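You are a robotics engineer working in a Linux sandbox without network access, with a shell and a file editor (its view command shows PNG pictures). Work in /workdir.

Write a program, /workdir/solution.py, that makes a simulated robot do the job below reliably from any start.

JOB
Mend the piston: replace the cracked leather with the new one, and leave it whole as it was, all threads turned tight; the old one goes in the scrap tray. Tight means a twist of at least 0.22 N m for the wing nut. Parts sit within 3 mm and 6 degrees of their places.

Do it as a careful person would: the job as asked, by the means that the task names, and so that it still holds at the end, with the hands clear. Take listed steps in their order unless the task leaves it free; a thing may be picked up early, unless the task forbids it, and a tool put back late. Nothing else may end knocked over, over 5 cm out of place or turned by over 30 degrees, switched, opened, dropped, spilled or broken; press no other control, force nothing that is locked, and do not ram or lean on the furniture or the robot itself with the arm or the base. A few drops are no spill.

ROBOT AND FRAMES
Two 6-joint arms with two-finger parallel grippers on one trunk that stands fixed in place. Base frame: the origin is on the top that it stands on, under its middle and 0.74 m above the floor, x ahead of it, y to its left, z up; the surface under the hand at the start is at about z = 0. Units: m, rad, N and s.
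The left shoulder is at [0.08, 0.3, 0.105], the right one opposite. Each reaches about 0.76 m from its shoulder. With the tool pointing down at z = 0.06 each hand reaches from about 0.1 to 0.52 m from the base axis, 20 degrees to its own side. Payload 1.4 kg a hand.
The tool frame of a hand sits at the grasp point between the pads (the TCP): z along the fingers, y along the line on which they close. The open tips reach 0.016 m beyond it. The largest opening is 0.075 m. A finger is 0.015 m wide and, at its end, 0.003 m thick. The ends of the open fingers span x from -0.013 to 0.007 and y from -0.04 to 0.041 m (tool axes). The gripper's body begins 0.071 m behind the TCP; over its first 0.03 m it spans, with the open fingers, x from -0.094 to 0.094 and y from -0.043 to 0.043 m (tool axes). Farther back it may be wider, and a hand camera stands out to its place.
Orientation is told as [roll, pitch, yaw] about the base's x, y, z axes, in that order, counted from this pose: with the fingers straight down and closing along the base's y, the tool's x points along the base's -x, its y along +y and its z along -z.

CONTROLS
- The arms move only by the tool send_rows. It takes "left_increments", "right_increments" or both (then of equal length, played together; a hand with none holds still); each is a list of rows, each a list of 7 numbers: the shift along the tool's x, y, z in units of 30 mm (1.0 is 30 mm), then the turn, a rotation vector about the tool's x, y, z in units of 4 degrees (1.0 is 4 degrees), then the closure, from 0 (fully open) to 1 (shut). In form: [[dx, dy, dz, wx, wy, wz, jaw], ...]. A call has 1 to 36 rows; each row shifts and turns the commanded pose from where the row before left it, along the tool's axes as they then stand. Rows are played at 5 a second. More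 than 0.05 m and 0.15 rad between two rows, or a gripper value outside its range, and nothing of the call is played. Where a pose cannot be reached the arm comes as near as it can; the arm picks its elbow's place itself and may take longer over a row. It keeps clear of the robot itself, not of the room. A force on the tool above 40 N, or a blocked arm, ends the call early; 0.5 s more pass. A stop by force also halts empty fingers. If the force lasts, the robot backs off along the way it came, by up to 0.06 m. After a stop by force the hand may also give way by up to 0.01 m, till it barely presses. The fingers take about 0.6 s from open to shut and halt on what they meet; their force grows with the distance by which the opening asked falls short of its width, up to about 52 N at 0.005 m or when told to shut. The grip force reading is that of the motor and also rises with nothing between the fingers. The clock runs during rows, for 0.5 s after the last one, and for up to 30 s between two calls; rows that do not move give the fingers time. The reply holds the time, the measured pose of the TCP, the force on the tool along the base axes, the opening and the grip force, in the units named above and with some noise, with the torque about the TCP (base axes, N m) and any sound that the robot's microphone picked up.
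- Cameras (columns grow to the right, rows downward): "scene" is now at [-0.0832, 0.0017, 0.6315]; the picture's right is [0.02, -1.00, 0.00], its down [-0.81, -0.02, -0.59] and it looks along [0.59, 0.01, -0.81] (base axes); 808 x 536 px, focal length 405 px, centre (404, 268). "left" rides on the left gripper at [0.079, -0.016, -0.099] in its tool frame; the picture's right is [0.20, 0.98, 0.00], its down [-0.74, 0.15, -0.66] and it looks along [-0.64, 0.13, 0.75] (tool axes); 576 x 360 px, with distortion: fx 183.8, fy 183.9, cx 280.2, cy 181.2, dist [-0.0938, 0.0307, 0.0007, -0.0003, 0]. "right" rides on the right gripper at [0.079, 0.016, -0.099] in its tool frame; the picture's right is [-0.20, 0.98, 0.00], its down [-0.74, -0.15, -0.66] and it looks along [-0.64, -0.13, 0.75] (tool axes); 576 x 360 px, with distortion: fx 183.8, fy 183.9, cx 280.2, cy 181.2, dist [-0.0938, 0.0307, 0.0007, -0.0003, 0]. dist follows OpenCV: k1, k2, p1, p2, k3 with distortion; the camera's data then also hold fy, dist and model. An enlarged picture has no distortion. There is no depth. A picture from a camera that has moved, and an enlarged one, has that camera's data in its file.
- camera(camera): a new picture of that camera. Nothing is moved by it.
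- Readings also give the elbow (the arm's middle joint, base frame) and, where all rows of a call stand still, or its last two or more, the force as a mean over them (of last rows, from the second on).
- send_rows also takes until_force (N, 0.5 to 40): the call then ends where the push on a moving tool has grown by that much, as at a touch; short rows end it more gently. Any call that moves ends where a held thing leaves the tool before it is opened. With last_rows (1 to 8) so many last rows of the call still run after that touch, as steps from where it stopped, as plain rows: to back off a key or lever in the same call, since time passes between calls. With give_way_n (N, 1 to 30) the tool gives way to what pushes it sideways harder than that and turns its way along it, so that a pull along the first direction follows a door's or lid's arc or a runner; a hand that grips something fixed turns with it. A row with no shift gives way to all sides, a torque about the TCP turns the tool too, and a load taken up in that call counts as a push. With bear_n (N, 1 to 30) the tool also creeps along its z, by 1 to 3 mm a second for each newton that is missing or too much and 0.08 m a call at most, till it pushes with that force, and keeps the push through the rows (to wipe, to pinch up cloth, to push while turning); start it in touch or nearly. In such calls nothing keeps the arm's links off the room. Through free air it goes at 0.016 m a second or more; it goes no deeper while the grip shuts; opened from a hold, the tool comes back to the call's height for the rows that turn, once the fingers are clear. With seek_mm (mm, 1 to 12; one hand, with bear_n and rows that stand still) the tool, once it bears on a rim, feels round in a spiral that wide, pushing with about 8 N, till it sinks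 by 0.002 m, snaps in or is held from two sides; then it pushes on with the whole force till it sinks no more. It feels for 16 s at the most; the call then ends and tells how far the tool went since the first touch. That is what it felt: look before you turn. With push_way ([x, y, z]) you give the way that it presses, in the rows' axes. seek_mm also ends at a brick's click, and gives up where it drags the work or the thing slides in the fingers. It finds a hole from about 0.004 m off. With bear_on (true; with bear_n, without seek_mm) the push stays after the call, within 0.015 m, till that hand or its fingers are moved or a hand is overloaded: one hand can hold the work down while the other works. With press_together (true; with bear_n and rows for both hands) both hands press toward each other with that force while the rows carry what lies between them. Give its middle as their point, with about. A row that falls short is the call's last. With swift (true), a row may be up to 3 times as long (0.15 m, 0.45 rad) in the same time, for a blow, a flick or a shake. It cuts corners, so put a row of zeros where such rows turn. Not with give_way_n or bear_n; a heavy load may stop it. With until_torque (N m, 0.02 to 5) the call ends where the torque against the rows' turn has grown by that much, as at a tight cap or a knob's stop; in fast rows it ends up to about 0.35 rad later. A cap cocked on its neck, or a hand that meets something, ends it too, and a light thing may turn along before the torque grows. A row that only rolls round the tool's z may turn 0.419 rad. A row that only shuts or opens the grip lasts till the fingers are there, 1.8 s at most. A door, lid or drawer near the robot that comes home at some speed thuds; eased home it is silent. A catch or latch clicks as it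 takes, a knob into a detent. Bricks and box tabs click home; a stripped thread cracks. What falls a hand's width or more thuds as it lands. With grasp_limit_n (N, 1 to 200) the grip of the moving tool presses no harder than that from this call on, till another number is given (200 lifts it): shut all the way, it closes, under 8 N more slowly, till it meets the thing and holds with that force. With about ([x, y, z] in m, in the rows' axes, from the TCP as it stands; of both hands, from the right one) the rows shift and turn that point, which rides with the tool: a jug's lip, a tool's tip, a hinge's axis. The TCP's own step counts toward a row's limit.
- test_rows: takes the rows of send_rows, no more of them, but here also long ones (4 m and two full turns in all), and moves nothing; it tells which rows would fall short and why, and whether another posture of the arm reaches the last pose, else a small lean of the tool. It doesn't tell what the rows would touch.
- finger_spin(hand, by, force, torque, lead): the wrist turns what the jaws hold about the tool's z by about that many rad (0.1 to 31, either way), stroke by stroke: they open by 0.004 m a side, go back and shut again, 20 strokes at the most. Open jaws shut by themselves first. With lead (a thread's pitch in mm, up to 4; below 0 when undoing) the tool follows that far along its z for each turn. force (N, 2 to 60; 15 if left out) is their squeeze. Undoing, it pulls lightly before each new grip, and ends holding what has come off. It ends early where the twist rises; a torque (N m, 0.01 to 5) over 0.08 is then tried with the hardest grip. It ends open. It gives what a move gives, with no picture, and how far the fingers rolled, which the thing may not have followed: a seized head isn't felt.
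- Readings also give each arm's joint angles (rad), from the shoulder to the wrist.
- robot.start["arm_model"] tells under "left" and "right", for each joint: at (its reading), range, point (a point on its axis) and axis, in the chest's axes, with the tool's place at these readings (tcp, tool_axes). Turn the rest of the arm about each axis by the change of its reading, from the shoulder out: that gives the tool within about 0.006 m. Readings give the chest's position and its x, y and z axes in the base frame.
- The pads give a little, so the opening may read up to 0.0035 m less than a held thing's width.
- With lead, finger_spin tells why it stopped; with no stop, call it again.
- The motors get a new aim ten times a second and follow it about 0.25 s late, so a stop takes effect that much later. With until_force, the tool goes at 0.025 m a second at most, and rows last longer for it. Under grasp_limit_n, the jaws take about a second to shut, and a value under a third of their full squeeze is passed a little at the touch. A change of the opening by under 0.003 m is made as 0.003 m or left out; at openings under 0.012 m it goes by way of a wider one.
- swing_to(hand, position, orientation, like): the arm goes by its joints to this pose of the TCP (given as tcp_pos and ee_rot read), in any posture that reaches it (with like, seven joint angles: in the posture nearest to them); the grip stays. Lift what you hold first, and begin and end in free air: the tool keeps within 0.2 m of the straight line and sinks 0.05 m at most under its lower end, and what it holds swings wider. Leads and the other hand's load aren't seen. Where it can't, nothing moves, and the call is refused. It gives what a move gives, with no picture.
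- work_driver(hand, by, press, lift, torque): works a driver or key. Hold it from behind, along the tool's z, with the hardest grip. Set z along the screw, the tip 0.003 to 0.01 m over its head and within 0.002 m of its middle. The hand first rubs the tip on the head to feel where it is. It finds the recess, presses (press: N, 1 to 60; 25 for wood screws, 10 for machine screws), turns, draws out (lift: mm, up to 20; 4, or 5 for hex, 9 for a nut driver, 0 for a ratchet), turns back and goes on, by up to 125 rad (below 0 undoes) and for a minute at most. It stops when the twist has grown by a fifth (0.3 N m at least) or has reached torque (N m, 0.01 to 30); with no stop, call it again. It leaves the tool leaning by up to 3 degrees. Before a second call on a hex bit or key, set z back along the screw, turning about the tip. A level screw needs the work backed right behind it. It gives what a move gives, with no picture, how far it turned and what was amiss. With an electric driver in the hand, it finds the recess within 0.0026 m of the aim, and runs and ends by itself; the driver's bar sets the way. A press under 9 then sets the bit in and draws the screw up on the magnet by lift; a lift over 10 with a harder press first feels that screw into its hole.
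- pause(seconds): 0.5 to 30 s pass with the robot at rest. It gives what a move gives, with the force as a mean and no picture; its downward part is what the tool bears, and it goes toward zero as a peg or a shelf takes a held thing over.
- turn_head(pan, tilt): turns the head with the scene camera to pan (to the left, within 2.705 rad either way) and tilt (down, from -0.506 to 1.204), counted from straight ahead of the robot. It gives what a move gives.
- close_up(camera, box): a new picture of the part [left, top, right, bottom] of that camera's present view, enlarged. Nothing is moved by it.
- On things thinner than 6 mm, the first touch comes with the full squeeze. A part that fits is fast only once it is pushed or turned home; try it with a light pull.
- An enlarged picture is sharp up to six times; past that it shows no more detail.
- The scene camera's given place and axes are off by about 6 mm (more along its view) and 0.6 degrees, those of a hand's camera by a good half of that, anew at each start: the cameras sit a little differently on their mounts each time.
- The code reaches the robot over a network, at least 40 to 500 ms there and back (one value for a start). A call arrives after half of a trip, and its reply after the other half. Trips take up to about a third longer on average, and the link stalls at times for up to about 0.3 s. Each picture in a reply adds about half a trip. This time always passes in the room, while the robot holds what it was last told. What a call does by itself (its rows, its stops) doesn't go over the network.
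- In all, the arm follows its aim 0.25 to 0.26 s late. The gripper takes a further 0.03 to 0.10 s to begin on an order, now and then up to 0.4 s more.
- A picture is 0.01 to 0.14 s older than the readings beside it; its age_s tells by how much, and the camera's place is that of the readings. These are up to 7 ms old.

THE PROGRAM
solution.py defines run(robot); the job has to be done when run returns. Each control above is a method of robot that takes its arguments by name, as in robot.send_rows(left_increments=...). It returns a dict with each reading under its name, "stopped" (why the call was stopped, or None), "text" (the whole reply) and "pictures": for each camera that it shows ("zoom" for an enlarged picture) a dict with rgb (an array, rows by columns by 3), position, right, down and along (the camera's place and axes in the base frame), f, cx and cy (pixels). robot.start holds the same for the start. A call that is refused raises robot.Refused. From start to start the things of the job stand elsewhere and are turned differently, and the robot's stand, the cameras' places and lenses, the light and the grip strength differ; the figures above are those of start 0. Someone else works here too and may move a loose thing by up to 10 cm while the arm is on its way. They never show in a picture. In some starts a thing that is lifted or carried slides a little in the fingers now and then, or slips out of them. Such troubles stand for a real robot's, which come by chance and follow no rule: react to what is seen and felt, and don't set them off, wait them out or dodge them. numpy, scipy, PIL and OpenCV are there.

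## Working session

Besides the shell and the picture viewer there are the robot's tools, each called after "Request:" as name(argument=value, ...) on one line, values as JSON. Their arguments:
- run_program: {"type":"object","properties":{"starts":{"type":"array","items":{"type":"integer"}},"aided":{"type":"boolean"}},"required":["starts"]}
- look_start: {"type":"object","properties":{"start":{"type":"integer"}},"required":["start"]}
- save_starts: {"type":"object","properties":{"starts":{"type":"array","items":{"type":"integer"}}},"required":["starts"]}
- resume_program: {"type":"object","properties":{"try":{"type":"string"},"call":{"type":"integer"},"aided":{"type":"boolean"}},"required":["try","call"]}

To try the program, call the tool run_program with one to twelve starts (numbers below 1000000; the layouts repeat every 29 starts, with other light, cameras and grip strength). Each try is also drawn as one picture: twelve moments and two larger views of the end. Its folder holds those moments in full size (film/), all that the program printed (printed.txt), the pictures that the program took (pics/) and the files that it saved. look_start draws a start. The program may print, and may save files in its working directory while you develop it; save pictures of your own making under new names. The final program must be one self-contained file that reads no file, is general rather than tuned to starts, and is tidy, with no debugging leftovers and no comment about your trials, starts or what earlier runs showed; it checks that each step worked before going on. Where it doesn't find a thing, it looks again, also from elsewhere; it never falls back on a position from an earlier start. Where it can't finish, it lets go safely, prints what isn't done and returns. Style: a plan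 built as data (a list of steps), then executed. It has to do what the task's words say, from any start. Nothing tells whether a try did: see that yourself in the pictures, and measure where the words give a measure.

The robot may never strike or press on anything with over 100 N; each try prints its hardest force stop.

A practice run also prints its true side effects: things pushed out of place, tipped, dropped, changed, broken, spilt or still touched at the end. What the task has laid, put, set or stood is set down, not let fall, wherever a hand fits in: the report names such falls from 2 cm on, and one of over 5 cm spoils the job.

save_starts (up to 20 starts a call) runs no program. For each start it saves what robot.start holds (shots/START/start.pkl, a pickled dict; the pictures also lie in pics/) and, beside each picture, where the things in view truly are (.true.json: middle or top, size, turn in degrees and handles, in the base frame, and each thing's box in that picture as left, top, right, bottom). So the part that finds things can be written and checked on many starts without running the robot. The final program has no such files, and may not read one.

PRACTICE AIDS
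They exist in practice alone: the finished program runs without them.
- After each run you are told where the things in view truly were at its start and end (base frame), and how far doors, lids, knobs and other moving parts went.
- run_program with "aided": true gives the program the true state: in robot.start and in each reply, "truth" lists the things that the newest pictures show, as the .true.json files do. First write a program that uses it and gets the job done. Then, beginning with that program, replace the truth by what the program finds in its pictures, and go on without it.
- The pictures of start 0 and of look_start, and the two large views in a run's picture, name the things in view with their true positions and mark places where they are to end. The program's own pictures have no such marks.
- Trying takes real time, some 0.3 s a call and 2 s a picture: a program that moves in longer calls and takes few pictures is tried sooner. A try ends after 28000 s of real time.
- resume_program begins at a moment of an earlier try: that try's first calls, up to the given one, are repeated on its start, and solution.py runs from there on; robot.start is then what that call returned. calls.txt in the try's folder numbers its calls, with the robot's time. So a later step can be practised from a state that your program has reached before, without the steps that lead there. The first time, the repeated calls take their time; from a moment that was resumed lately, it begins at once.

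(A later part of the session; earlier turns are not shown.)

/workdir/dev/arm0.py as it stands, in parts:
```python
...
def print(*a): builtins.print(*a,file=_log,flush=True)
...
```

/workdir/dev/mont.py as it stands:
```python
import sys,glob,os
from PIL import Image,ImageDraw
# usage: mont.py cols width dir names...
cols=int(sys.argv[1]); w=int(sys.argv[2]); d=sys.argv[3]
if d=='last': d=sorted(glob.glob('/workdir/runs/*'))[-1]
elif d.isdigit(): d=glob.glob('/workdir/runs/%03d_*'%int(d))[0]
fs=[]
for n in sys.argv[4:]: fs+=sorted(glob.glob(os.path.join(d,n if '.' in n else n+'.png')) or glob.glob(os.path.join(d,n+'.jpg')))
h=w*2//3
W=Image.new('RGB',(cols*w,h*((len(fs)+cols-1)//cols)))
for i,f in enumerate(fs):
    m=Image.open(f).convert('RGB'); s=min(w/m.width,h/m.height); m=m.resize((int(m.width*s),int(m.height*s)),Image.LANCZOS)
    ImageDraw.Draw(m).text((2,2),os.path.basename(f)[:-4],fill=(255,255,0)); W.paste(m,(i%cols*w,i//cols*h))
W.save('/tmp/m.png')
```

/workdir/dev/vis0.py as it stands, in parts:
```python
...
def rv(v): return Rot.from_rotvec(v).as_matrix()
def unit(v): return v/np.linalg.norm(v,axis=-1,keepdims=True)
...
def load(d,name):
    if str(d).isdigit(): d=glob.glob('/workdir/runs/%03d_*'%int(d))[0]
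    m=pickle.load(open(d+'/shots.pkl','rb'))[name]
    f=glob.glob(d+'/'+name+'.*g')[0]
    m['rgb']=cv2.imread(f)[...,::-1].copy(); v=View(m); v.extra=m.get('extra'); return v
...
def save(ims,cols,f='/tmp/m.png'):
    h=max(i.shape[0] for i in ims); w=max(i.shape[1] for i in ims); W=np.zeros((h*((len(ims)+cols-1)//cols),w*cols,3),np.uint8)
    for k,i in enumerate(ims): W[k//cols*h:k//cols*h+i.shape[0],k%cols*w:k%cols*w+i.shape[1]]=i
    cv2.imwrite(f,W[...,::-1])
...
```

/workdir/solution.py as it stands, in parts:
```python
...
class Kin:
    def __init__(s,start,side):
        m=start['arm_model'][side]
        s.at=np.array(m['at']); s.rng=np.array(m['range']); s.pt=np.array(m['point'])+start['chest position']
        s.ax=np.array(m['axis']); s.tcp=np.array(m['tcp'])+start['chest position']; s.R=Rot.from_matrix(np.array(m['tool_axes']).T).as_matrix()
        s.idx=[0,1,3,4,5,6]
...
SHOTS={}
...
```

```bash
cd /workdir; paste <(head -56 runs/007*/log.txt) <(head -56 runs/008*/log.txt) | tr -s ' '; tail -n +57 runs/007*/log.txt | grep -v -e ^left -e chest -e head
```

```text
==> runs/007_start0/log.txt <==	
left [0.33, 0.36, 0.19]	
[24. 7.5 13.9 13.4 13.8 8.2 8.5]	
[32. 7.8 8.6 8.8 9.7 8.5 7.6]	
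[40. 6.2 7.6 7.1 7.5 6.9 4.9]	
[32. 2. -1.3 -0.8 0.3 1.6 -1.5]	
[24. -4.5 -8.4 -9.2 -6. -5.6 -2.5]	
[ 16. -8.5 -10.9 -14.5 -11. -10.4 -10.6]	
[ 8. -7.7 -12.7 -17.5 -13.6 -11.6 -6.7]	
[ 0. -2.5 -6. -9.7 -5.6 -5.9 -2.3]	
[-24. -5.8 -9.8 -13.1 -10. -7.8 -5.9]	
[-32. -6.3 -11.3 -14.4 -8.6 -11.2 -5.8]	
[-40. -5.9 -8.7 -15.2 -10.5 -5.6 -4.8]	
[-8. 2.9 5.4 4.5 7.3 6.2 7. ]	
[ 0. 6.1 14.3 12.2 12. 10. 8.5]	
left [0.42, 0.38, 0.05]	
[24. 2.8 9.2 4.6 3.7 4.5 4.3]	
[32. 5.2 13.6 9.6 5.6 6.7 8.1]	
[40. 5. 12.8 9.8 7.9 8.4 5.7]	
[32. -2.1 5.9 3.8 1.8 -0.3 -1.4]	
[24. -6.1 -3.1 -5.2 -7.3 -5.9 -8.5]	
[ 16. -6.3 -10.4 -12.2 -8.3 -6.8 -6.5]	
[ 8. -3.8 -11.7 -13.5 -11.6 -4.5 -1. ]	
[ 0. -3.2 -12.9 -15.4 -13.4 -4.1 -2.9]	
[-24. -4.5 -15. -15.9 -12.6 -7.8 -3.6]	
[-32. -5.4 -9.6 -10.9 -4.7 -10.3 -2.8]	
[-40. -4.9 -10.7 -11. -6.4 -7.3 -10.3]	
[-8. 5.9 17. 12.2 11.4 10.5 5.3]	
[ 0. 4.8 13.6 9.9 8.4 7.3 6.6]	
right [0.33, -0.36, 0.19]	
[24. 3.5 16.2 16.3 14.4 5.3 6.1]	
[32. 7.8 13.4 15.7 13.8 10.3 7. ]	
[40. 5.1 9.4 9.9 8.5 5. 5.2]	
[32. 2. 1.2 1.2 -0.1 0.5 0.8]	
[24. -1.3 -3.1 -5.3 -2.5 -5.5 -2.9]	
[16. -2.6 -2.2 -5.1 -2.6 -5.8 -1.9]	
[ 8. -7.5 -2.3 -4.7 -3. -12.3 -9. ]	
[ 0. -4.7 -1.9 -4.9 -2.9 -6.2 -6. ]	
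[-24. -3.3 -4. -6.3 -1. -6. -3. ]	
[-32. -7. -2.8 -4.1 -0.9 -11.2 -5. ]	
[-40. -6.7 -5. -8.7 -2.8 -10.5 -7. ]	
[-8. 9.6 21.2 16.8 13. 11. 12.9]	
[ 0. 2.5 17.8 17.9 12.1 4.9 5.5]	
right [0.42, -0.38, 0.05]	
[24. 4.4 16.6 15.8 13.5 9.8 4.9]	
[32. 3.9 15.3 13.1 12.4 6.7 5.1]	
[40. 5.8 15.5 12.9 13.3 11.1 4.6]	
[32. -0.4 6.8 5.3 6.3 3.8 -1.7]	
[ 24. -5.7 0.8 -1.3 0.8 -5.6 -11. ]	
[16. -3.7 -6.2 -6.5 0.1 -4.7 -6.9]	
[ 8. -5.8 -12.1 -13.2 -6.8 -10.6 -9.4]	
[ 0. -5.8 -9.2 -10.7 -5.3 -12.7 -10. ]	
[-24. -4.7 -11. -14.1 -9.9 -10. -3.6]	
[-32. -1.5 -7.5 -5.7 -1.5 -3. -1.9]	
[-40. -4.5 -9.1 -8. -5. -10.2 -7. ]	
[-8. 4.6 13.3 10. 7.9 6.1 6.9]	
[ 0. 2.3 10.7 5.8 7.1 3.8 5.1]	
	
==> runs/007_start33/log.txt <==	
left [0.33, 0.36, 0.19]	
[24. 7.7 16.7 15.7 12.2 8.9 7.8]	
[32. 4.5 11.6 12.1 10.1 7.3 4.5]	
[40. 5.9 11.1 9.6 8.3 10.5 11.1]	
[32. 2.3 2.7 0.9 -0.2 5.3 5.3]	
[24. -3.8 -3.5 -6.3 -4.1 -2.8 -1. ]	
[ 16. -1.5 -9.3 -14.3 -9.5 -6.5 -6. ]	
[ 8. -2.3 -10.5 -15.9 -11.2 -8.1 -5.4]	
[ 0. -3.8 -11.2 -17.9 -15.6 -8.7 -4.6]	
[-24. -5.8 -8.2 -12.2 -8.8 -12.1 -4. ]	
[-32. -3.1 -7.5 -11.8 -9.8 -8.4 -12.2]	
[-40. -2.8 -6.4 -11.2 -6.8 -6.5 -7.5]	
[-8. 5.7 6. 2.6 2.8 8.2 3.9]	
[ 0. 8.2 6.3 5.6 4.5 12.8 10.5]	
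left [0.42, 0.38, 0.05]	
[24. 5.8 12. 13.3 8.5 12.1 5.9]	
[32. 4.6 10.9 5.9 4.5 8.2 1.7]	
[40. 5.2 17.8 14. 9.1 9.7 3.8]	
[32. -2.5 9.5 5.6 1. 1.8 -3.9]	
[ 24. -5.6 0.9 -3.2 -5.3 -3.8 -11.1]	
[ 16. -7.1 -6.8 -10.7 -8.3 -10.8 -6.6]	
[ 8. -5.1 -12.8 -13.6 -6.6 -9.7 -7.1]	
[ 0. -3. -9.6 -10.8 -5.1 -8.8 -4.8]	
[-24. -3.6 -12.7 -16.9 -8.9 -9.4 -7.6]	
[-32. -5.2 -13.3 -16.9 -10.1 -11.2 -5.7]	
[-40. -1.4 -16.6 -21. -15.3 -5.2 -4.4]	
[-8. 4.8 12.7 11.9 12.5 10.4 5. ]	
[ 0. 5.6 10.7 6.6 6. 10.5 4.2]	
right [0.33, -0.36, 0.19]	
[24. 6.1 11.3 9.2 10.1 8.1 5.6]	
[32. 4.8 9. 7.5 6.1 6.7 3.1]	
[40. 3.8 14.8 14.2 12.4 4.5 8.4]	
[32. -0.7 5.4 4.2 5.7 -1.6 -0. ]	
[24. -1.6 -1.9 -3.1 0.5 -3. -4.3]	
[ 16. -1.4 -9.2 -11.9 -8.3 -3.7 -3.7]	
[ 8. -1.5 -7.4 -12. -10.4 -5. -2.6]	
[ 0. 0.4 -9.5 -12.8 -10.2 -5.5 -1.3]	
[-24. -3.9 -6.2 -11.7 -10.1 -8.1 -3.8]	
[-32. -3.9 -4.4 -8.8 -5.8 -7.1 -7.9]	
[-40. -7.5 -12.2 -16.2 -13.2 -11.4 -10.8]	
[-8. 3. 15. 12. 11.2 5.9 3.6]	
[ 0. 2.9 10.4 8.1 8.8 5.4 1.1]	
right [0.42, -0.38, 0.05]	
[24. 2.8 5.7 6.4 7.1 2.8 2.7]	
[32. 5.5 14. 14.3 14.9 8.9 5.7]	
[40. 5.6 14.5 14. 14.5 7.3 2.7]	
[32. -1. 6.1 2.6 3.4 -0.2 -4. ]	
[24. -4.1 -2.3 -6.6 -4.6 -5.9 -3.7]	
[ 16. -3.1 -8.5 -10.8 -6.7 -8. -9.9]	
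[ 8. -8.8 -10.8 -8. -5.8 -13.6 -9.2]	
[ 0. -5. -14.6 -12.7 -10. -9.3 -6.2]	
[-24. -6.8 -12. -10.2 -6. -11.9 -9.3]	
[-32. -5. -10.3 -9.2 -7.4 -8.9 -5.1]	
[-40. -4.3 -10. -11.6 -9.5 -7.1 -3.8]	
[-8. 2.4 16.1 15.9 13. 4.5 2.2]	
[ 0. 3.5 14.4 10.8 8.6 6.6 4.6]	
==> runs/007_start0/log.txt <==
t: 119.6
right_tcp_pos: [0.4532, -0.3872, 0.0206]
right_ee_rot: [0.004, -0.361, -0.218]
right_contact_force: [-0.9, -0.7, 0.3]
right_wrist_torque: [0.02, -0.04, 0.04]
right_finger_gap: 0.0749
right_gripper_force: 0.0
right_joint angles: [-0.22, 0.398, 0.0, 1.768, 0.614, 1.567, -0.002]
right_elbow: [0.1791, -0.3271, 0.348]
right joints allow a turn about the tool's z of: [2.094, -2.094]
stopped in row 33 (right hand): the force on the tool changed by as much as was asked; the commanded pose now lies on the row's line, as far along as the tool got
 t 121.0 p [ 0.4532 -0.3872  0.0206] p-c mm [ 33.2  -7.2 -79.4] rot deg [ 0.06 -0.71  0.15] F [-0.1 -0.1  0.9] T [0.01 0.   0.02] gap 0.0749 0.0 
right hand would fall short: row 3, 4 (row 3: joint 4 at its end (1 is at the shoulder); short by 0.01 m and 0.0 rad; no clear posture reaches the last pose from here; it does with the tool turned by [-0.105, -0.506, 0.0] rad about the base axes)

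==> runs/007_start33/log.txt <==
t: 100.0
right_tcp_pos: [0.4527, -0.3877, 0.0188]
right_ee_rot: [0.005, -0.361, -0.218]
right_contact_force: [0.0, 0.0, 0.2]
right_wrist_torque: [0.07, 0.02, 0.02]
right_finger_gap: 0.075
right_gripper_force: 0.2
right_joint angles: [-0.222, 0.4, 0.0, 1.772, 0.609, 1.564, -0.005]
right_elbow: [0.1801, -0.3269, 0.3478]
right joints allow a turn about the tool's z of: [2.094, -2.094]
stopped in row 35 (right hand): the force on the tool changed by as much as was asked; the commanded pose now lies on the row's line, as far along as the tool got
 t 101.1 p [ 0.4527 -0.3877  0.0189] p-c mm [ 32.7  -7.7 -81.1] rot deg [ 0.11 -0.73  0.12] F [-0.3 -0.1  0.8] T [ 0.07 -0.02  0.01] gap 0.075 0.0 
right hand would fall short: row 3, 4 (row 3: joint 4 at its end (1 is at the shoulder); short by 0.008 m and 0.0 rad; no clear posture reaches the last pose from here; it does with the tool turned by [-0.105, -0.506, 0.0] rad about the base axes)head: cannot open 'runs/008*/log.txt' for reading: No such file or directory
```

```bash
cd /workdir/dev; cat > g5.py <<'E'
from vis0 import *
np.set_printoptions(precision=2,suppress=True,linewidth=150)
v=load(5,'l3'); a=unit(np.r_[np.radians([2.63,-1.06]),1]); R=rv(np.cross([0,0,1],a)); p=np.array([.29,.15,.15])+np.array([-1.72,9.7,-6.66])/1e3-a*.15
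C=R.T@(v.pos-p)*1e3
def hit(u,x0,yaw):
    Q=rv([0,0,yaw]); d=Q.T@R.T@v.A.T@np.r_[(np.array(u)/1.5-v.c)/v.f,1]; c=Q.T@C; return c+d*(x0-c[0])/d[0]
for yaw in (0,.03,-.03):
    print(yaw,[hit(u,-2,yaw)[1:] for u in [(612,180),(710,233),(706,323),(648,343),(586,254)]])
    print('  ',[hit(u,-2,yaw)[1:] for u in [(428,197),(335,256),(318,338),(362,347),(430,262)]])
im=cv2.resize(v.rgb[100:260,190:500],None,fx=3,fy=3,interpolation=cv2.INTER_CUBIC); save([im],1)
E
python3 g5.py
```

```text
0 [array([ 11.96, 146.33]), array([ 24.01, 153.74]), array([ 24.97, 164.15]), array([ 18.9 , 166.22]), array([ 10.15, 155.14])]
   [array([-11.55, 146.06]), array([-23.81, 152.91]), array([-24.44, 164.04]), array([-17.67, 165.48]), array([ -9.87, 154.71])]
0.03 [array([ 12.14, 146.55]), array([ 24.22, 154.14]), array([ 25.18, 164.49]), array([ 19.1 , 166.47]), array([ 10.31, 155.31])]
   [array([-11.67, 145.85]), array([-24.2 , 152.51]), array([-24.84, 163.7 ]), array([-17.92, 165.24]), array([ -9.96, 154.55])]
-0.03 [array([ 11.81, 146.11]), array([ 23.83, 153.35]), array([ 24.79, 163.81]), array([ 18.72, 165.97]), array([ 10.  , 154.98])]
   [array([-11.44, 146.27]), array([-23.46, 153.3 ]), array([-24.07, 164.37]), array([-17.45, 165.71]), array([ -9.8 , 154.87])]
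```

```bash
cd /workdir/dev; cat > c1_base.py <<'E'
"""Mend the piston: strip its rod, swap the cracked leather for the new one, build it up again."""
from dataclasses import dataclass
from functools import lru_cache

import cv2
import numpy as np
from scipy.spatial.transform import Rotation

MM = 1e-3
DEG = np.pi / 180
X, Y, Z = np.eye(3)
TOOL_DOWN = np.diag([-1.0, 1.0, -1.0])


class Trouble(Exception):
    """A step did not work out."""


# ---------------------------------------------------------------- geometry

def norm(v):
    return float(np.linalg.norm(v))


def unit(v):
    return v / np.maximum(np.linalg.norm(v, axis=-1, keepdims=True), 1e-12)


def rotation(vector):
    return Rotation.from_rotvec(vector).as_matrix()


def rotvec(matrix):
    return Rotation.from_matrix(matrix).as_rotvec()


def angle(a, b):
    return float(np.arctan2(norm(np.cross(a, b)), a @ b))


def swing(a, b):
    """The shortest rotation that takes direction a to direction b."""
    return rotation(unit(np.cross(a, b)) * angle(a, b))


def wrap(value, period=2 * np.pi):
    return (value + period / 2) % period - period / 2


class Pose:
    """A rigid frame with origin p and axes R."""

    def __init__(self, p=(0, 0, 0), R=np.eye(3)):
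        self.p, self.R = np.array(p, float), np.array(R, float)

    def __matmul__(self, other):
        return Pose(self(other.p), self.R @ other.R)

    def __call__(self, points):
        return np.asarray(points) @ self.R.T + self.p

    @property
    def axis(self):
        return self.R[:, 2]

    def inverse(self):
        return Pose(-self.R.T @ self.p, self.R.T)

    def shifted(self, by):
        return Pose(self.p + by, self.R)

    def raised(self, height):
        return self.shifted(self.axis * height)

    def turned(self, matrix, about):
        return Pose(about + matrix @ (self.p - about), matrix @ self.R)

    def toward(self, other, share):
        return Pose(self.p + (other.p - self.p) * share,
                    self.R @ rotation(rotvec(self.R.T @ other.R) * share))


E
cat > c2_vision.py <<'E'
# ---------------------------------------------------------------- seeing

class Shape:
    """Edge model, in mm: turned profiles (radius, height), a pair of flat wings, free lines."""
    CELL = 0.1
    WING = 2.0

    def __init__(self, profiles=(), wing=None, lines=(), step=1.2):
        self.profiles = [np.array(p, float) for p in profiles]
        self.round = wing is None and not lines
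        self.step = step
        self.solid = self._raster(self.profiles)
        self.wing = None if wing is None else self._raster([np.array(wing, float)])
        lines = list(lines)
        if wing is not None:
            lines += [[(side * r, face * self.WING, z) for r, z in wing] for side in (-1, 1) for face in (-1, 1)]
        edges = [self._line(a, b) for line in lines for a, b in zip(line, line[1:])]
        edges += [self._circle(r, z) for p in self.profiles for r, z in p if r > 0]
        self.fixed = np.vstack(edges)

    def _raster(self, polygons):
        cells = np.zeros((1800, 320), np.uint8)
        for polygon in polygons:
            cv2.fillPoly(cells, [np.round((polygon + [0, 1]) / self.CELL).astype(np.int32)], 1)
        return cv2.erode(cells, np.ones((5, 5), np.uint8)) > 0

    def _line(self, a, b):
        a, b = np.array(a, float), np.array(b, float)
        n = max(2, int(norm(b - a) / self.step))
        return np.c_[a + np.outer((np.arange(n) + 0.5) / n, b - a), np.tile(unit(b - a), (n, 1))]

    def _circle(self, r, z):
        t = np.linspace(0, 2 * np.pi, max(30, int(2 * np.pi * r / self.step)), endpoint=False)
        return np.c_[r * np.cos(t), r * np.sin(t), z + 0 * t, -np.sin(t), np.cos(t), 0 * t]

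    def _outlines(self, eye):
        distance, bearing = np.hypot(*eye[:2]), np.arctan2(eye[1], eye[0])
        for profile in self.profiles:
            for (r0, z0), (r1, z1) in zip(profile, profile[1:]):
                if z1 - z0 > 1.5:
                    cosine = (r0 + (r1 - r0) / (z1 - z0) * (eye[2] - z0)) / max(distance, 1e-6)
                    if abs(cosine) < 1:
                        for t in (bearing + np.arccos(cosine), bearing - np.arccos(cosine)):
                            yield self._line((r0 * np.cos(t), r0 * np.sin(t), z0), (r1 * np.cos(t), r1 * np.sin(t), z1))

    def _inside(self, cells, r, z):
        return cells[np.clip(((z + 1) / self.CELL).astype(int), 0, cells.shape[0] - 1),
                     np.clip((r / self.CELL).astype(int), 0, cells.shape[1] - 1)]

    def hides(self, points, eye):
        """Which of the points (m, own frame) lie behind this shape, as seen from eye."""
        reach = np.r_[np.arange(0.5, 8, 0.5), np.arange(8, 90, 1.5)]
        x, y, z = np.moveaxis(points[:, None] / MM + unit(eye - points)[:, None] * reach[:, None], 2, 0)
        hit = self._inside(self.solid, np.hypot(x, y), z)
        if self.wing is not None:
            hit |= (abs(y) < self.WING - 0.2) & self._inside(self.wing, abs(x), z)
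        return hit.any(1)

    def edges(self, eye):
        """Points (m) and directions of the edges that show from eye."""
        edges = np.vstack([self.fixed, *self._outlines(eye / MM)])
        edges = edges[~self.hides(edges[:, :3] * MM, eye)]
        return edges[:, :3] * MM, edges[:, 3:]


class View:
    """A picture with its camera; the camera's z looks along, x is right and y is down."""

    def __init__(self, picture, shift=0.0):
        axes = np.array([picture["right"], picture["down"], picture["along"]], float).T
        self.camera = Pose(np.array(picture["position"]) + shift, Rotation.from_matrix(axes).as_matrix())
        self.f, self.centre = picture["f"], np.array([picture["cx"], picture["cy"]]) - 0.5
        self.dist = picture.get("dist") or (0, 0)
        self.rgb = np.asarray(picture["rgb"])
        self.size = np.array(self.rgb.shape[1::-1])
        self.image = cv2.GaussianBlur(self.rgb.astype(np.float32), (0, 0), 0.8)
        self.covers = []
        self._directions = None

    def project(self, points):
        v = self.camera.inverse()(points)
        flat = v[..., :2] / np.maximum(v[..., 2:], 1e-3)
        r2 = np.minimum((flat ** 2).sum(-1, keepdims=True), 6)
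        return self.centre + self.f * flat * (1 + self.dist[0] * r2 + self.dist[1] * r2 ** 2)

    def shows(self, pixels, margin=4):
        return ((pixels > margin) & (pixels < self.size - 1 - margin)).all(-1)

    def sample(self, pixels):
        pixels = pixels.astype(np.float32)
        return cv2.remap(self.image, pixels[..., 0], pixels[..., 1], cv2.INTER_LINEAR, borderMode=cv2.BORDER_REPLICATE)

    def directions(self):
        """Per pixel, the direction of the edge there as a doubled angle, weighted by its clearness."""
        if self._directions is None:
            image = cv2.GaussianBlur(np.sqrt(self.image + 4), (0, 0), 0.7)
            gx, gy = cv2.Sobel(image, cv2.CV_32F, 1, 0) / 8, cv2.Sobel(image, cv2.CV_32F, 0, 1) / 8
            xx, yy, xy = (gx * gx).sum(2), (gy * gy).sum(2), (gx * gy).sum(2)
            total = xx + yy + 0.12 ** 2
            self._directions = cv2.GaussianBlur(np.dstack([(xx - yy) / total, 2 * xy / total]), (0, 0), 1.5)
        return self._directions

    def outline(self, shape, pose):
        """The shape's edges that show here: their points in space, pixels and pixel normals."""
        points, tangents = shape.edges(pose.inverse()(self.camera.p))
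        points, tangents = pose(points), tangents @ pose.R.T
        pixels = self.project(points)
        keep = self.shows(pixels)
        for cover, at in self.covers:
            keep &= ~cover.hides(at.inverse()(points), at.inverse()(self.camera.p))
        points, pixels = points[keep], pixels[keep]
        along = unit(self.project(points + tangents[keep] * 1e-4) - pixels)
        return points, pixels, np.c_[-along[:, 1], along[:, 0]]

    def match(self, pixels, normals, reach):
        """How far along each normal the nearest edge of the picture lies, and how clear it is."""
        steps = np.arange(-np.ceil(2 * reach) - 1, np.ceil(2 * reach) + 1.1, 0.5)
        line = pixels[:, None] + normals[:, None] * steps[:, None]
        across = np.c_[normals[:, 1], -normals[:, 0]][:, None]
        colours = sum(self.sample(line + across * k) for k in (-2, 0, 2)) / 3
        slope = np.linalg.norm(colours[:, 2:] - colours[:, :-2], axis=2)
        a, b, c = slope[:, :-2], slope[:, 1:-1], slope[:, 2:]
        strength = np.where((b >= c) & (b > a), b, 0) / (2 * np.sqrt(colours[:, 2:-2].mean(2) + 4))
        best = (strength / (strength + 0.3) * np.exp(-0.5 * (steps[2:-2] / reach) ** 2)).argmax(1)
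        pick = np.arange(len(best)), best
        fine = np.clip(0.5 * (a - c)[pick] / np.minimum((a - 2 * b + c)[pick], -1e-6), -0.5, 0.5)
        return steps[2:-2][best] + 0.5 * fine, np.clip((strength[pick] - 0.08) / 0.2, 0, 1)


def search(view, shape, guesses, reach, depths=(0,)):
    """Slide each guess over the picture by up to reach; gives (score, pose), best first."""
    field, found = view.directions(), []
    for guess in guesses:
        points, _, normals = view.outline(shape, guess)
        if len(points) < 20:
            continue
        sight = points.mean(0) - view.camera.p
        doubled = np.c_[normals[:, 0] ** 2 - normals[:, 1] ** 2, 2 * normals[:, 0] * normals[:, 1]]
        for depth in depths:
            back = unit(sight) * depth
            scale = (sight + back) @ view.camera.axis / view.f
            span = int(min(reach / scale, 300)) + 1
            pixels = np.round(view.project(points + back)).astype(int)
            low, high = pixels.min(0), pixels.max(0) + 1
            template = np.zeros((*(high - low)[::-1], 2), np.float32)
            np.add.at(template, tuple((pixels - low).T[::-1]), doubled)
            move = np.array([[1, 0, span - low[0]], [0, 1, span - low[1]]], np.float32)
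            window = cv2.warpAffine(field, move, tuple(int(v) for v in high - low + 2 * span), flags=cv2.INTER_NEAREST)
            _, score, _, where = cv2.minMaxLoc(cv2.matchTemplate(window, template, cv2.TM_CCORR))
            slide = view.camera.R[:, :2] @ (np.array(where) - span) * scale
            found.append((score / len(points), guess.shifted(back + slide)))
    return sorted(found, key=lambda entry: -entry[0])


def refine(views, shape, pose, tilt=10 * DEG, reaches=(5, 3, 2, 1.5, 1.2)):
    """Fit the shape's edges to those of the pictures; gives the share that agrees, and the pose.

    tilt tells how far the axis is expected to differ from that of the given pose."""
    first, share = pose, 0.0
    for reach in reaches:
        outlines = [(view, *view.outline(shape, pose)) for view in views]
        outlines = [entry for entry in outlines if len(entry[1])]
        if sum(len(entry[1]) for entry in outlines) < 20:
            return 0.0, pose
        middle = np.vstack([entry[1] for entry in outlines]).mean(0)
        rows = []
        for view, points, pixels, normals in outlines:
            shift = np.stack([((view.project(points + e * 1e-5) - pixels) * normals).sum(1) for e in np.eye(3)], 1) / 1e-5
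            rows.append(np.c_[shift, np.cross(points - middle, shift) @ pose.R, np.c_[view.match(pixels, normals, reach)]])
        rows = np.vstack(rows)
        jacobian, miss, clear = rows[:, :6], rows[:, 6], rows[:, 7]
        stiff = np.array([1e4, 1e4, 1e4, 10 / tilt ** 2, 10 / tilt ** 2, 1e12 if shape.round else 100])
        pull = stiff * np.r_[0, 0, 0, rotvec(pose.R.T @ first.R)[:2], 0]
        change = np.zeros(6)
        for _ in range(5):
            weighted = jacobian.T * clear / (1 + ((miss - jacobian @ change) / (reach / 2)) ** 2)
            change = np.linalg.solve(weighted @ jacobian + np.diag(stiff), weighted @ miss + pull)
        pose = pose.turned(rotation(pose.R @ change[3:]), middle).shifted(change[:3])
        share = float((clear * (abs(miss - jacobian @ change) < 1)).mean())
    return share, pose


def locate(view, shape, guesses, reach, depth, tilt=10 * DEG):
    """Find the shape within reach (across the view) and depth (along it) of one of the guesses."""
    depths = np.linspace(-depth, depth, 2 * int(np.ceil(depth / 0.005)) + 1)
    fits = [refine([view], shape, pose, tilt) for _, pose in search(view, shape, guesses, reach, depths)[:3]]
    return max(fits, key=lambda fit: fit[0], default=(0.0, guesses[0]))


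E
cat > c3_parts.py <<'E'
# ---------------------------------------------------------------- the things

@dataclass(frozen=True)
class Part:
    name: str
    profile: tuple      # (radius, height) in mm, around its section
    seat: float         # height of its foot on the rod
    width: float        # what the fingers close on
    tips: float         # height of the fingertips over its foot when it is held
    wing: tuple = None

    @property
    def height(self):
        return max(z for _, z in self.wing or self.profile) * MM

    @property
    def radius(self):
        return max(r for r, _ in self.wing or self.profile) * MM

    @property
    def shape(self):
        return shape_of(self)


CUP = ((5.5, 0), (26.5, 0), (28.5, 5), (28.5, 15), (25.5, 15), (25.5, 5), (24, 3), (5.5, 3))
OLD = Part("cracked leather", CUP, 0.066, 0.057, 0.004)
NEW = Part("new leather", CUP, 0.066, 0.057, 0.004)
SEAT = Part("brass valve seat", ((5.5, 0), (23, 0), (23, 6), (15, 6), (15, 22.5), (24, 22.5), (24, 30), (5.5, 30)),
            0.069, 0.048, 0.019)
DISC = Part("red valve disc", ((5.5, 0), (22, 0), (22, 8), (21, 9), (5.5, 9)), 0.099, 0.044, 0.003)
WEIGHT = Part("iron valve weight", ((5.5, 0), (20.5, 0), (20.5, 8), (14, 14), (14, 21), (13, 22), (5.5, 22)),
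              0.108, 0.028, 0.014)
COLLAR = Part("steel collar", ((5.5, 0), (10.5, 0), (10.5, 12), (5.5, 12)), 0.130, 0.021, 0.003)
NUT = Part("wing nut", ((5.25, 0), (12, 0), (9.5, 13), (5.25, 13)), 0.142, 0.023, 0.003,
           wing=((11.3, 4), (24, 11.5), (25, 22), (18.5, 24), (9.5, 13)))

ROD_TOP = 0.153
ROD = ((0, 57), (24, 57), (24, 66), (5, 66), (5, 150), (4, 153), (0, 153))
TIP = 0.014
FINGERS = Shape(lines=[[(6.1, s * 45.4, -13), (7.4, s * 39.1, 12.3), (7.4, s * 37.5, 12.3), (-4.2, s * 37.7, 13.7),
                        (-16, s * 37.5, -0.4)] for s in (-1, 1)], step=0.4)


@lru_cache(None)
def shape_of(part):
    return Shape([part.profile], part.wing, step=min(1.2, part.radius / MM / 16))


@lru_cache(None)
def piston_with(parts):
    """The rod with these parts on it, without the nut's wings."""
    return Shape([ROD] + [np.array(part.profile) + [0, part.seat / MM] for part in parts])


E
cat > c4_arm.py <<'E'
# ---------------------------------------------------------------- moving

class Arm:
    """One arm with its gripper and hand camera. All poses are in the frame of its own readings."""
    JOINTS = [0, 1, 3, 4, 5, 6]
    FRICTION = np.array([5, 11, 11, 9, 8, 6]) * 1e-3    # how far each joint trails its command, rad
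    OPEN = 0.075

    def __init__(self, robot, side):
        self.robot, self.side = robot, side
        start = robot.start
        model, chest = start["arm_model"][side], np.array(start["chest position"])
        self.rest, self.range = np.array(model["at"])[self.JOINTS], np.array(model["range"])[self.JOINTS]
        self.pivots, self.axes = np.array(model["point"])[self.JOINTS] + chest, unit(np.array(model["axis"])[self.JOINTS])
        self.rest_pose = Pose(model["tcp"] + chest, Rotation.from_matrix(np.array(model["tool_axes"]).T).as_matrix())
        self.base = self.pivots[0] * [1, 1, 0]
        self.read(start)
        self.command = self.pose
        self.closure = 0.0
        self.bias = np.zeros(6)
        self.lens = View(start["pictures"][side])
        self.mount = self.pose.inverse() @ self.lens.camera
        self.mount_error = np.zeros(3)

    def read(self, reply):
        side = self.side
        self.pose = Pose(reply[f"{side}_tcp_pos"], Rotation.from_euler("xyz", reply[f"{side}_ee_rot"]).as_matrix() @ TOOL_DOWN)
        self.joints = self.solve(self.pose, np.array(reply[f"{side}_joint angles"])[self.JOINTS])
        self.force = np.array(reply[f"{side}_contact_force"])
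        self.torque = np.array(reply[f"{side}_wrist_torque"])
        self.gap = reply[f"{side}_finger_gap"]
        self.reply = reply

    def forward(self, joints):
        """The tool's pose at these joint angles, and its Jacobian."""
        frame, pivots, axes = Pose(), [], []
        for pivot, axis, turn in zip(self.pivots, self.axes, Rotation.from_rotvec(self.axes * (joints - self.rest)[:, None]).as_matrix()):
            pivots.append(frame(pivot))
            axes.append(frame.R @ axis)
            frame = frame @ Pose(pivot - turn @ pivot, turn)
        pose = frame @ self.rest_pose
        return pose, np.c_[np.cross(axes, pose.p - np.array(pivots)), axes].T

    def solve(self, pose, joints):
        """The joint angles for a pose, near the given ones; NaN where there are none."""
        for _ in range(30):
            now, jacobian = self.forward(joints)
            error = np.r_[pose.p - now.p, rotvec(pose.R @ now.R.T)]
            if norm(error) < 1e-5:
                return joints
            step = np.linalg.solve(jacobian.T @ jacobian + 1e-6 * np.eye(6), jacobian.T @ error)
            joints = joints + step / max(1, abs(step).max() / 0.4)
        return joints * np.nan

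    def slack(self, pose):
        """How far the joint that is nearest to its end stays from it at this pose."""
        joints = self.solve(pose, self.rest)
        return -1.0 if np.isnan(joints).any() else float(np.minimum(joints - self.range[:, 0], self.range[:, 1] - joints).min())

    def bearing(self, point):
        return float(np.arctan2(*(point - self.base)[1::-1]))

    def play(self, commands, **options):
        """Play commanded poses as rows; tells whether they ran to their end."""
        for first in range(0, len(commands), 36):
            rows = []
            for command in commands[first:first + 36]:
                step = self.command.inverse() @ command
                rows.append([float(v) for v in (*step.p / 0.03, *rotvec(step.R) / (4 * DEG), self.closure)])
                self.command = command
            self.read(self.robot.send_rows(**{f"{self.side}_increments": rows}, **options))
            if self.reply["stopped"] or "out of reach" in self.reply["text"]:
                self.command = self.pose
                return False
        return True

    def follow(self, path, still=1, **options):
        """Go through the poses, leading each joint by its friction."""
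        commands, joints = [], self.joints
        for pose in path:
            before, joints = joints, self.solve(pose, joints)
            if np.isnan(joints).any():
                raise Trouble("a pose is out of reach")
            lead = self.bias + self.FRICTION * np.clip((joints - before) / 1e-3, -1, 1)
            commands.append(self.forward(np.clip(joints + lead, self.range[:, 0] + 0.002, self.range[:, 1] - 0.002))[0])
        return self.play(commands + commands[-1:] * still, **options)

    def line(self, *goals, step=0.02, turn=0.1):
        path, start = [], self.pose
        for goal in goals:
            n = int(max(norm(goal.p - start.p) / step, norm(rotvec(start.R.T @ goal.R)) / turn)) + 1
            path += [start.toward(goal, (i + 1) / n) for i in range(n)]
            start = goal
        return path

    def move(self, *goals, step=0.02, **options):
        return self.follow(self.line(*goals, step=step), **options)

    def settle(self, goal, point=(0, 0, TIP), tolerance=0.5 * MM, rounds=8):
        """Work the joints against their friction till the point (tool frame) is where the goal has it."""
        target = self.solve(goal, self.joints)
        for _ in range(rounds):
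            if norm(self.pose(point) - goal(point)) < tolerance and norm(rotvec(self.pose.R.T @ goal.R)) < 0.5 * DEG:
                return True
            error = target - self.joints
            way = np.sign(error) * (abs(error) > 0.6e-3)
            lead = self.solve(self.command, self.joints) - self.joints
            taken_up = np.maximum((lead - self.bias) * way + 0.7e-3, 0.7 * self.FRICTION)
            lead = np.where(way == 0, self.bias + 0.7 * (lead - self.bias), self.bias + way * taken_up + error)
            self.play([self.forward(np.clip(self.joints + lead, self.range[:, 0] + 0.002, self.range[:, 1] - 0.002))[0]] * 2)
        return False

    def grip(self, gap, **options):
        self.closure = float(np.clip(1 - gap / self.OPEN, 0, 1))
        self.play([self.command] * 2, **options)

    def zoom(self, points):
        """An enlarged picture of the hand camera that holds these points."""
        self.lens.camera = self.pose @ self.mount.shifted(self.mount_error)
        return enlarge(self.robot, self.side, self.lens, points, self.pose.R @ self.mount_error)


def enlarge(robot, camera, whole, points, shift=0.0):
    pixels = np.clip(whole.project(points), 0, whole.size)
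    low, high = pixels.min(0), pixels.max(0)
    half = whole.size / 2 * np.clip(((high - low) / whole.size).max(), 1 / 6, 0.9)
    middle = np.clip((low + high) / 2, half, whole.size - half)
    box = [int(round(v)) for v in (*(middle - half), *(middle + half))]
    return View(robot.close_up(camera=camera, box=box)["pictures"]["zoom"], shift)


def around(pose, radius, low, high):
    """Points on a cylinder about the pose's axis."""
    t = np.arange(12) * np.pi / 6
    return pose(np.array([(radius * np.cos(a), radius * np.sin(a), z) for a in t for z in (low, high)]))


def hand_axes(heading, tilt, up=Z):
    """Tool axes with the fingers down, leaning toward the heading, and the camera behind them."""
    return swing(Z, up) @ rotation(Z * heading) @ rotation(-Y * tilt) @ TOOL_DOWN


E
cat > dbg.py <<'E'


# ======== development only
import builtins, pickle, time, traceback
np.set_printoptions(precision=2,suppress=True,linewidth=200)
_log=open('log.txt','w'); SHOTS={}; _n=[0]; _t0=time.time()
def log(*a): builtins.print(*a,file=_log,flush=True)
def keep(name,v,fits=(),extra=None):
    name='%03d_%s'%(_n[0],name.replace(' ','_')); _n[0]+=1
    cv2.imwrite(name+'.png',v.rgb[...,::-1])
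    SHOTS[name]=dict(position=v.camera.p,right=v.camera.R[:,0],down=v.camera.R[:,1],along=v.camera.R[:,2],f=v.f,cx=v.centre[0]+.5,cy=v.centre[1]+.5,dist=list(v.dist),extra=extra,poses=[(p.p,p.R) for s,p in fits])
    pickle.dump(SHOTS,open('shots.pkl','wb'))
    im=(255*(v.rgb/255.)**.7).astype(np.uint8)
    for s,p in fits:
        for u in v.outline(s,p)[1][::2]: im[int(round(u[1])),int(round(u[0]))]=(0,255,0); im[int(round(u[1]))+1,int(round(u[0]))]=(0,255,0)
    cv2.imwrite('o'+name+'.jpg',im[...,::-1]); return name
def show(a,t='',goal=None):
    g='' if goal is None else 'err %s %s'%((a.pose.p-goal.p)*1e3,rotvec(a.pose.R@goal.R.T)/DEG)
    extra=[l for l in a.reply['text'].split('\n') if not l.startswith(('t:','left_','right_','chest','head','left joints','right joints'))]
    log(t,'t',a.reply['t'],'p',(a.pose.p*1e3).round(1),g,'F',a.force,'T',a.torque,'gap',round(a.gap*1e3,1),a.reply[a.side+'_gripper_force'],a.reply['stopped'] or '',*extra)
def truth(reply,name):
    return next((t for t in reply.get('truth',[]) if t['name']==name),None)
def rel(a,b):
    d=a.inverse()@b; return 'd %s ax %s'%(d.p*1e3,d.axis[:2]/DEG)
E
cat > e5.py <<'E'
def calibrate(a):
    v=a.zoom(a.pose(np.array([[x,y,z] for x in (-.015,.015) for y in (-.05,.05) for z in (-.01,.025)])))
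    q,f=locate(v,FINGERS,[a.pose],.012,.012,tilt=.001)
    keep('fingers',v,[(FINGERS,f)]); log('fingers',q,rel(a.pose,f),rotvec(a.pose.R.T@f.R)/DEG)
    a.mount_error=a.pose.R.T@(a.pose([0,0,.012])-f([0,0,.012]))
def look_rod(a,rod,parts,reach=.006,low=.055):
    sh=piston_with(parts); v=a.zoom(np.vstack([around(rod,.03+reach,low-reach,.1),around(rod,.015+reach,.1,.156+reach)]))
    q,f=locate(v,sh,[rod],reach,reach); n=keep('rod',v,[(sh,f)]); log(n,round(q,2),rel(rod.raised(.15),f.raised(.15))); return f
def look_part(a,part,guess,reach=.005,yaws=(0,)):
    v=a.zoom(around(guess,part.radius+reach,-reach,part.height+reach))
    q,f=locate(v,part.shape,[guess@Pose(R=rotation(Z*y)) for y in yaws],reach,reach); n=keep(part.name,v,[(part.shape,f)])
    log(n,round(q,2),rel(guess,f),'yaw',round(np.arctan2(f.R[1,0],f.R[0,0])/DEG,1),truth(a.reply,part.name)); return f
def run(robot):
    a=Arm(robot,'left'); P=np.array(truth(robot.start,'wing nut')['centre'])*[1,1,0]
    a.move(Pose([.3,.36,.15],hand_axes(0,0))); calibrate(a)
    az=a.bearing(P); parts=(OLD,SEAT,DISC,WEIGHT,COLLAR,NUT)
    a.move(Pose([.3,.3,.21],hand_axes(0,15*DEG)),Pose(P+Z*.205,hand_axes(az,15*DEG)))
    rod=look_rod(a,Pose(P),parts,.025); rod=look_rod(a,rod,parts)
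    nut=look_part(a,NUT,rod.raised(.142),yaws=np.arange(0,180,10)*DEG)
    def at(roll,z,lean=0): return Pose(rod([0,0,z]),hand_axes(az+roll,0,rod.axis))
    for roll in (0,-90,0,90,0):
        g=at(roll*DEG,.168); log('slack',a.slack(g))
        a.follow(a.line(g,turn=.14)); show(a,'roll %d'%roll,g); 
        ok=a.settle(g); show(a,'settled %s'%ok,g)
        r2=look_rod(a,rod,parts)
E
cat c1_base.py c2_vision.py c3_parts.py c4_arm.py dbg.py e5.py > ../solution.py
cat > last.sh <<'E'
#!/bin/bash
n=$(ls -d /workdir/runs/* | tail -1 | xargs basename | cut -c1-3); for d in /workdir/runs/${n}_*; do echo "== $d"; cat $d/log.txt; done
E
chmod +x last.sh
```

```text
(no output)
```

Request:
run_program(starts=[0], aided=true)

```text
start 0: the program crashed; ended at 0 s after 0 calls; force stops 0; side effects: none; picture: runs/008_start0/film.png
truly, at the start (base frame, m): new leather middle [0.374, 0.094, 0.008], turned -98.0 degrees; brass valve seat middle [0.29, 0.15, 0.084], turned -90.0 degrees; red valve disc middle [0.29, 0.15, 0.104], turned -90.0 degrees; iron valve weight middle [0.29, 0.15, 0.119], turned -90.0 degrees; steel collar middle [0.29, 0.15, 0.136], turned -90.0 degrees; wing nut middle [0.29, 0.15, 0.154], turned -90.0 degrees; cracked leather middle [0.29, 0.15, 0.073], turned -90.0 degrees; scrap top [0.37, -0.1, 0.004], turned -90.0 degrees; piston leaflet middle [0.614, 0.278, 0.133], turned -91.0 degrees; scrap tray middle [0.37, -0.1, 0.012], turned -90.0 degrees; seedling pot middle [0.65, -0.44, 0.043], turned 0.0 degrees
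truly, at the end (base frame, m): new leather middle [0.374, 0.094, 0.008], turned -98.0 degrees; brass valve seat middle [0.29, 0.15, 0.084], turned -90.0 degrees; red valve disc middle [0.29, 0.15, 0.104], turned -90.0 degrees; iron valve weight middle [0.29, 0.15, 0.119], turned -90.0 degrees; steel collar middle [0.29, 0.15, 0.136], turned -90.0 degrees; wing nut middle [0.29, 0.15, 0.154], turned -90.0 degrees; cracked leather middle [0.29, 0.15, 0.073], turned -90.0 degrees; scrap top [0.37, -0.1, 0.004], turned -90.0 degrees; piston leaflet middle [0.614, 0.278, 0.133], turned -91.0 degrees; scrap tray middle [0.37, -0.1, 0.012], turned -90.0 degrees; seedling pot middle [0.65, -0.44, 0.043], turned 0.0 degrees
Traceback (most recent call last):
  File "solution.py", line 505, in run
    a=Arm(robot,'left'); P=np.array(truth(robot.start,'wing nut')['centre'])*[1,1,0]
  File "solution.py", line 346, in __init__
    self.lens = View(start["pictures"][side])
                ~~~~^^^^^^^^^^^^^^^^^^^^^^^^^
  File "solution.py", line 155, in __init__
    self.dist = picture.get("dist") or (0, 0)
                ^^^^^^^^^^^^^^^^^^^^^^^^^^^^^
ValueError: The truth value of an array with more than one element is ambiguous. Use a.any() or a.all()
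```

```bash
cd /workdir; dev/last.sh; python3 dev/mont.py 3 500 last 'o00[0-8]*.jpg'
```

```text
== /workdir/runs/008_start0Traceback (most recent call last):
    fh = fp.fileno()
         ^^^^^^^^^
AttributeError: '_idat' object has no attribute 'fileno'

During handling of the above exception, another exception occurred:

Traceback (most recent call last):
  File "/workdir/dev/mont.py", line 14, in <module>
    W.save('/tmp/m.png')
    ~~~~~~^^^^^^^^^^^^^^
ValueError: cannot write empty image
```

View /tmp/m.png

```bash
cd /workdir/dev; sed -i 's/picture.get("dist") or (0, 0)/picture.get("dist", (0, 0))/' c2_vision.py; cat > b.sh <<'E'
#!/bin/bash
cd /workdir/dev; cat c[1-4]_*.py dbg.py "$@" > ../solution.py; python3 -m py_compile ../solution.py
E
chmod +x b.sh; ./b.sh e5.py
```

```text
(no output)
```

Request:
run_program(starts=[0], aided=true)

```text
start 0: the program ran to its end; ended at 76 s after 56 calls; force stops 0; side effects: none; picture: runs/009_start0/film.png
truly, at the start (base frame, m): new leather middle [0.374, 0.094, 0.008], turned -98.0 degrees; brass valve seat middle [0.29, 0.15, 0.084], turned -90.0 degrees; red valve disc middle [0.29, 0.15, 0.104], turned -90.0 degrees; iron valve weight middle [0.29, 0.15, 0.119], turned -90.0 degrees; steel collar middle [0.29, 0.15, 0.136], turned -90.0 degrees; wing nut middle [0.29, 0.15, 0.154], turned -90.0 degrees; cracked leather middle [0.29, 0.15, 0.073], turned -90.0 degrees; scrap top [0.37, -0.1, 0.004], turned -90.0 degrees; piston leaflet middle [0.614, 0.278, 0.133], turned -91.0 degrees; scrap tray middle [0.37, -0.1, 0.012], turned -90.0 degrees; seedling pot middle [0.65, -0.44, 0.043], turned 0.0 degrees
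truly, at the end (base frame, m): new leather middle [0.374, 0.094, 0.008], turned -98.0 degrees; brass valve seat middle [0.29, 0.15, 0.084], turned -90.0 degrees; red valve disc middle [0.29, 0.15, 0.104], turned -90.0 degrees; iron valve weight middle [0.29, 0.15, 0.119], turned -90.0 degrees; steel collar middle [0.29, 0.15, 0.136], turned -90.0 degrees; wing nut middle [0.29, 0.15, 0.154], turned -90.0 degrees; cracked leather middle [0.29, 0.15, 0.073], turned -90.0 degrees; scrap top [0.37, -0.1, 0.004], turned -90.0 degrees; scrap tray middle [0.37, -0.1, 0.012], turned -90.0 degrees; seedling pot middle [0.65, -0.44, 0.043], turned 0.0 degrees; piston leaflet middle [0.614, 0.278, 0.133], turned -91.0 degrees
```

```bash
cd /workdir; dev/last.sh; python3 dev/mont.py 3 500 last 'o00[0-8]*.jpg' 2>&1 | tail -1
```

```text
== /workdir/runs/009_start0
fingers 0.7978865127567645 d [ 3.54  0.67 -1.55] ax [0. 0.] [-0.    0.    0.65]
001_rod 0.83 d [-1.29  7.26  0.87] ax [ 2.96 -0.36]
002_rod 0.8 d [-0.07  0.04  0.05] ax [ 0.07 -0.04]
003_wing_nut 0.78 d [ 0.11  0.02 -0.25] ax [ 0.13 -0.16] yaw 89.1 {'name': 'wing nut', 'centre': [0.29, 0.15, 0.154], 'size': [0.05, 0.024, 0.024], 'yaw': -90.0, 'tilt': 0, 'foot_top_z': [0.142, 0.166]}
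slack -0.019142810968719726
roll 0 t 10.8 p [295.3 154.5 166.6] err [ 5.71 -2.67 -2.31] [-0.91 -1.39  0.06] F [-2.   1.2 -2.1] T [-0.01 -0.03  0.03] gap 74.9 0.0 
settled False t 20.4 p [294.9 154.6 167.7] err [ 5.31 -2.57 -1.21] [-0.95 -1.23 -0.22] F [ 0.6 -0.5 -1.5] T [-0.01 -0.01  0.02] gap 74.9 0.1 
004_rod 0.79 d [ 2.28 -0.06  4.03] ax [0.29 0.4 ]
slack -0.004002818584746715
roll -90 t 24.6 p [290.8 156.5 167.1] err [ 1.21 -0.67 -1.81] [-0.19 -0.29 -0.01] F [ 1.1 -1.2  0.4] T [0.01 0.   0.  ] gap 74.9 0.1 
settled False t 34.2 p [291.5 155.3 168.8] err [ 1.91 -1.87 -0.11] [-0.48 -0.31 -0.06] F [-0.8  0.2 -1.8] T [ 0.   -0.03  0.  ] gap 74.9 0.0 
005_rod 0.75 d [ 3.9  -1.55  1.37] ax [0.59 0.38]
slack -0.019142810968719726
roll 0 t 38.3 p [292.9 154.7 167. ] err [ 3.31 -2.47 -1.91] [-0.59 -0.79  0.01] F [-2.4  0.7 -1.2] T [ 0.01  0.02 -0.03] gap 74.9 0.1 
settled False t 48.0 p [295.1 153.8 168. ] err [ 5.51 -3.37 -0.91] [-0.89 -1.14 -0.05] F [-1.8  0.7 -2.4] T [0.01 0.   0.02] gap 74.9 0.0 
006_rod 0.79 d [2.24 0.22 3.9 ] ax [0.31 0.32]
slack -0.003156263014765459
roll 90 t 52.3 p [290.4 156.7 167.9] err [ 0.81 -0.47 -1.01] [-0.07 -0.51 -0.1 ] F [ 1.5 -1.2  0.5] T [ 0.01 -0.02 -0.02] gap 74.9 0.0 
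settled False t 62.0 p [289.9 156.1 167.6] err [ 0.31 -1.07 -1.31] [-0.13 -0.19 -0.39] F [-0.2  0.8 -1.2] T [0.01 0.   0.  ] gap 74.9 0.0 
007_rod 0.75 d [-2.07 -4.22  3.39] ax [0.71 0.3 ]
slack -0.019142810968719726
roll 0 t 66.3 p [294.3 153.7 166.8] err [ 4.71 -3.47 -2.11] [-0.69 -1.06  0.06] F [-0.1  0.8 -0.5] T [0.01 0.   0.05] gap 74.9 0.0 
settled False t 75.9 p [294.7 154.3 167.5] err [ 5.11 -2.87 -1.41] [-0.58 -1.2  -0.  ] F [ 0.7  0.2 -0.7] T [0.   0.02 0.03] gap 74.9 0.0 
008_rod 0.78 d [ 2.24 -0.48  3.99] ax [0.22 0.27]
```

```bash
cd /workdir/dev; python3 - <<'E'
s=open('c4_arm.py').read()
s=s.replace('''    def bearing(self, point):''','''    def within_reach(self, pose, point=(0, 0, 0.005)):
        """The pose, leant outward about a point of the tool as far as the wrist needs it."""
        about = pose(point)
        axis = unit(np.cross(about - self.base, Z))
        for lean in np.arange(0, 25, 0.5) * DEG:
            leant = pose.turned(rotation(axis * lean), about)
            if self.slack(leant) > 0.02:
                return leant
        raise Trouble("a pose is out of reach")

    def bearing(self, point):''')
open('c4_arm.py','w').write(s)
s=open('e5.py').read()
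open('ecommon.py','w').write(s[:s.index('def run(robot)')])
E
cat > e6.py <<'E'
def run(robot):
    a=Arm(robot,'left'); P=np.array(truth(robot.start,'wing nut')['centre'])*[1,1,0]
    a.move(Pose([.3,.36,.15],hand_axes(0,0))); calibrate(a)
    az=a.bearing(P); parts=(OLD,SEAT,DISC,WEIGHT,COLLAR)
    a.move(Pose([.3,.3,.21],hand_axes(0,15*DEG)),Pose(P+Z*.205,hand_axes(az,15*DEG)))
    rod=look_rod(a,Pose(P),parts+(NUT,),.025)
    nut=look_part(a,NUT,rod.raised(.142),yaws=np.arange(0,180,10)*DEG)
    def at(rod,roll,z): return a.within_reach(Pose(rod([0,0,z]),hand_axes(az+roll,0,rod.axis)))
    rods={}
    for roll in (0,90,-90):
        g=at(rod,roll*DEG,.16)
        a.follow(a.line(g,turn=.14)); show(a,'roll %d'%roll,g); 
        ok=a.settle(g); show(a,'settled %s'%ok,g)
        rods[roll]=look_rod(a,rod,parts+(NUT,))
    def axis(roll):
        c,s=np.cos(roll),np.sin(roll); tip={k:v([0,0,.15]) for k,v in rods.items()}
        p=(tip[90]+tip[-90])/2*(1-c)+tip[0]*c+(tip[90]-tip[-90])/2*s
        return Pose(p,rods[0].R).raised(-.15)
    def pose(roll,z): return at(axis(roll),roll,z)
    def arc(r0,r1,z0,z1,step=.14):
        n=int(abs(r1-r0)/step)+1; return [pose(r0+(r1-r0)*(i+1)/n,z0+(z1-z0)*(i+1)/n) for i in range(n)]
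    roll=wrap(np.arctan2(nut.R[1,0],nut.R[0,0])-az,np.pi); foot=.142; here=-90*DEG
    for k in range(20):
        z=foot+.012
        a.follow(arc(here,roll,z,z)); a.settle(pose(roll,z),rounds=2); show(a,'ready',pose(roll,z))
        a.grip(0,grasp_limit_n=200 if k==0 else 15); show(a,'grip')
        if k==0:
            for i in range(4):
                a.follow(arc(roll,roll+.04,z,z,.02)); roll+=.04; show(a,'  break',pose(roll,z))
        a.follow(arc(roll,90*DEG,z,z+.0007)); here=90*DEG; show(a,'turned',pose(here,z))
        z0=a.pose.p[2]; a.play([a.command.shifted(Z*.008)]*2); show(a,'pull %.1f'%((a.pose.p[2]-z0)*1e3))
        free=a.pose.p[2]-z0>.004
        r=look_rod(a,axis(here),parts)
        n=look_part(a,NUT,Pose(r([0,0,foot+free*.005]),a.pose.R@TOOL_DOWN),yaws=np.arange(-40,41,10)*DEG)
        foot=r.inverse()(n.p)[2]; log('k',k,'foot',round(foot*1e3,2),'in hand',rel(a.pose,n))
        if free: break
        a.play([a.command.shifted(-Z*.008)]); a.grip(.075)
        roll=-90*DEG+wrap(np.arctan2(n.R[1,0],n.R[0,0])-az-here,np.pi)
    a.move(a.within_reach(a.pose.shifted(Z*.03)),step=.005); show(a,'up')
    look_rod(a,r,parts)
    keep('tip',a.zoom(around(r,.012,.14,.16)))
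E
./b.sh ecommon.py e6.py
```

```text
(no output)
```

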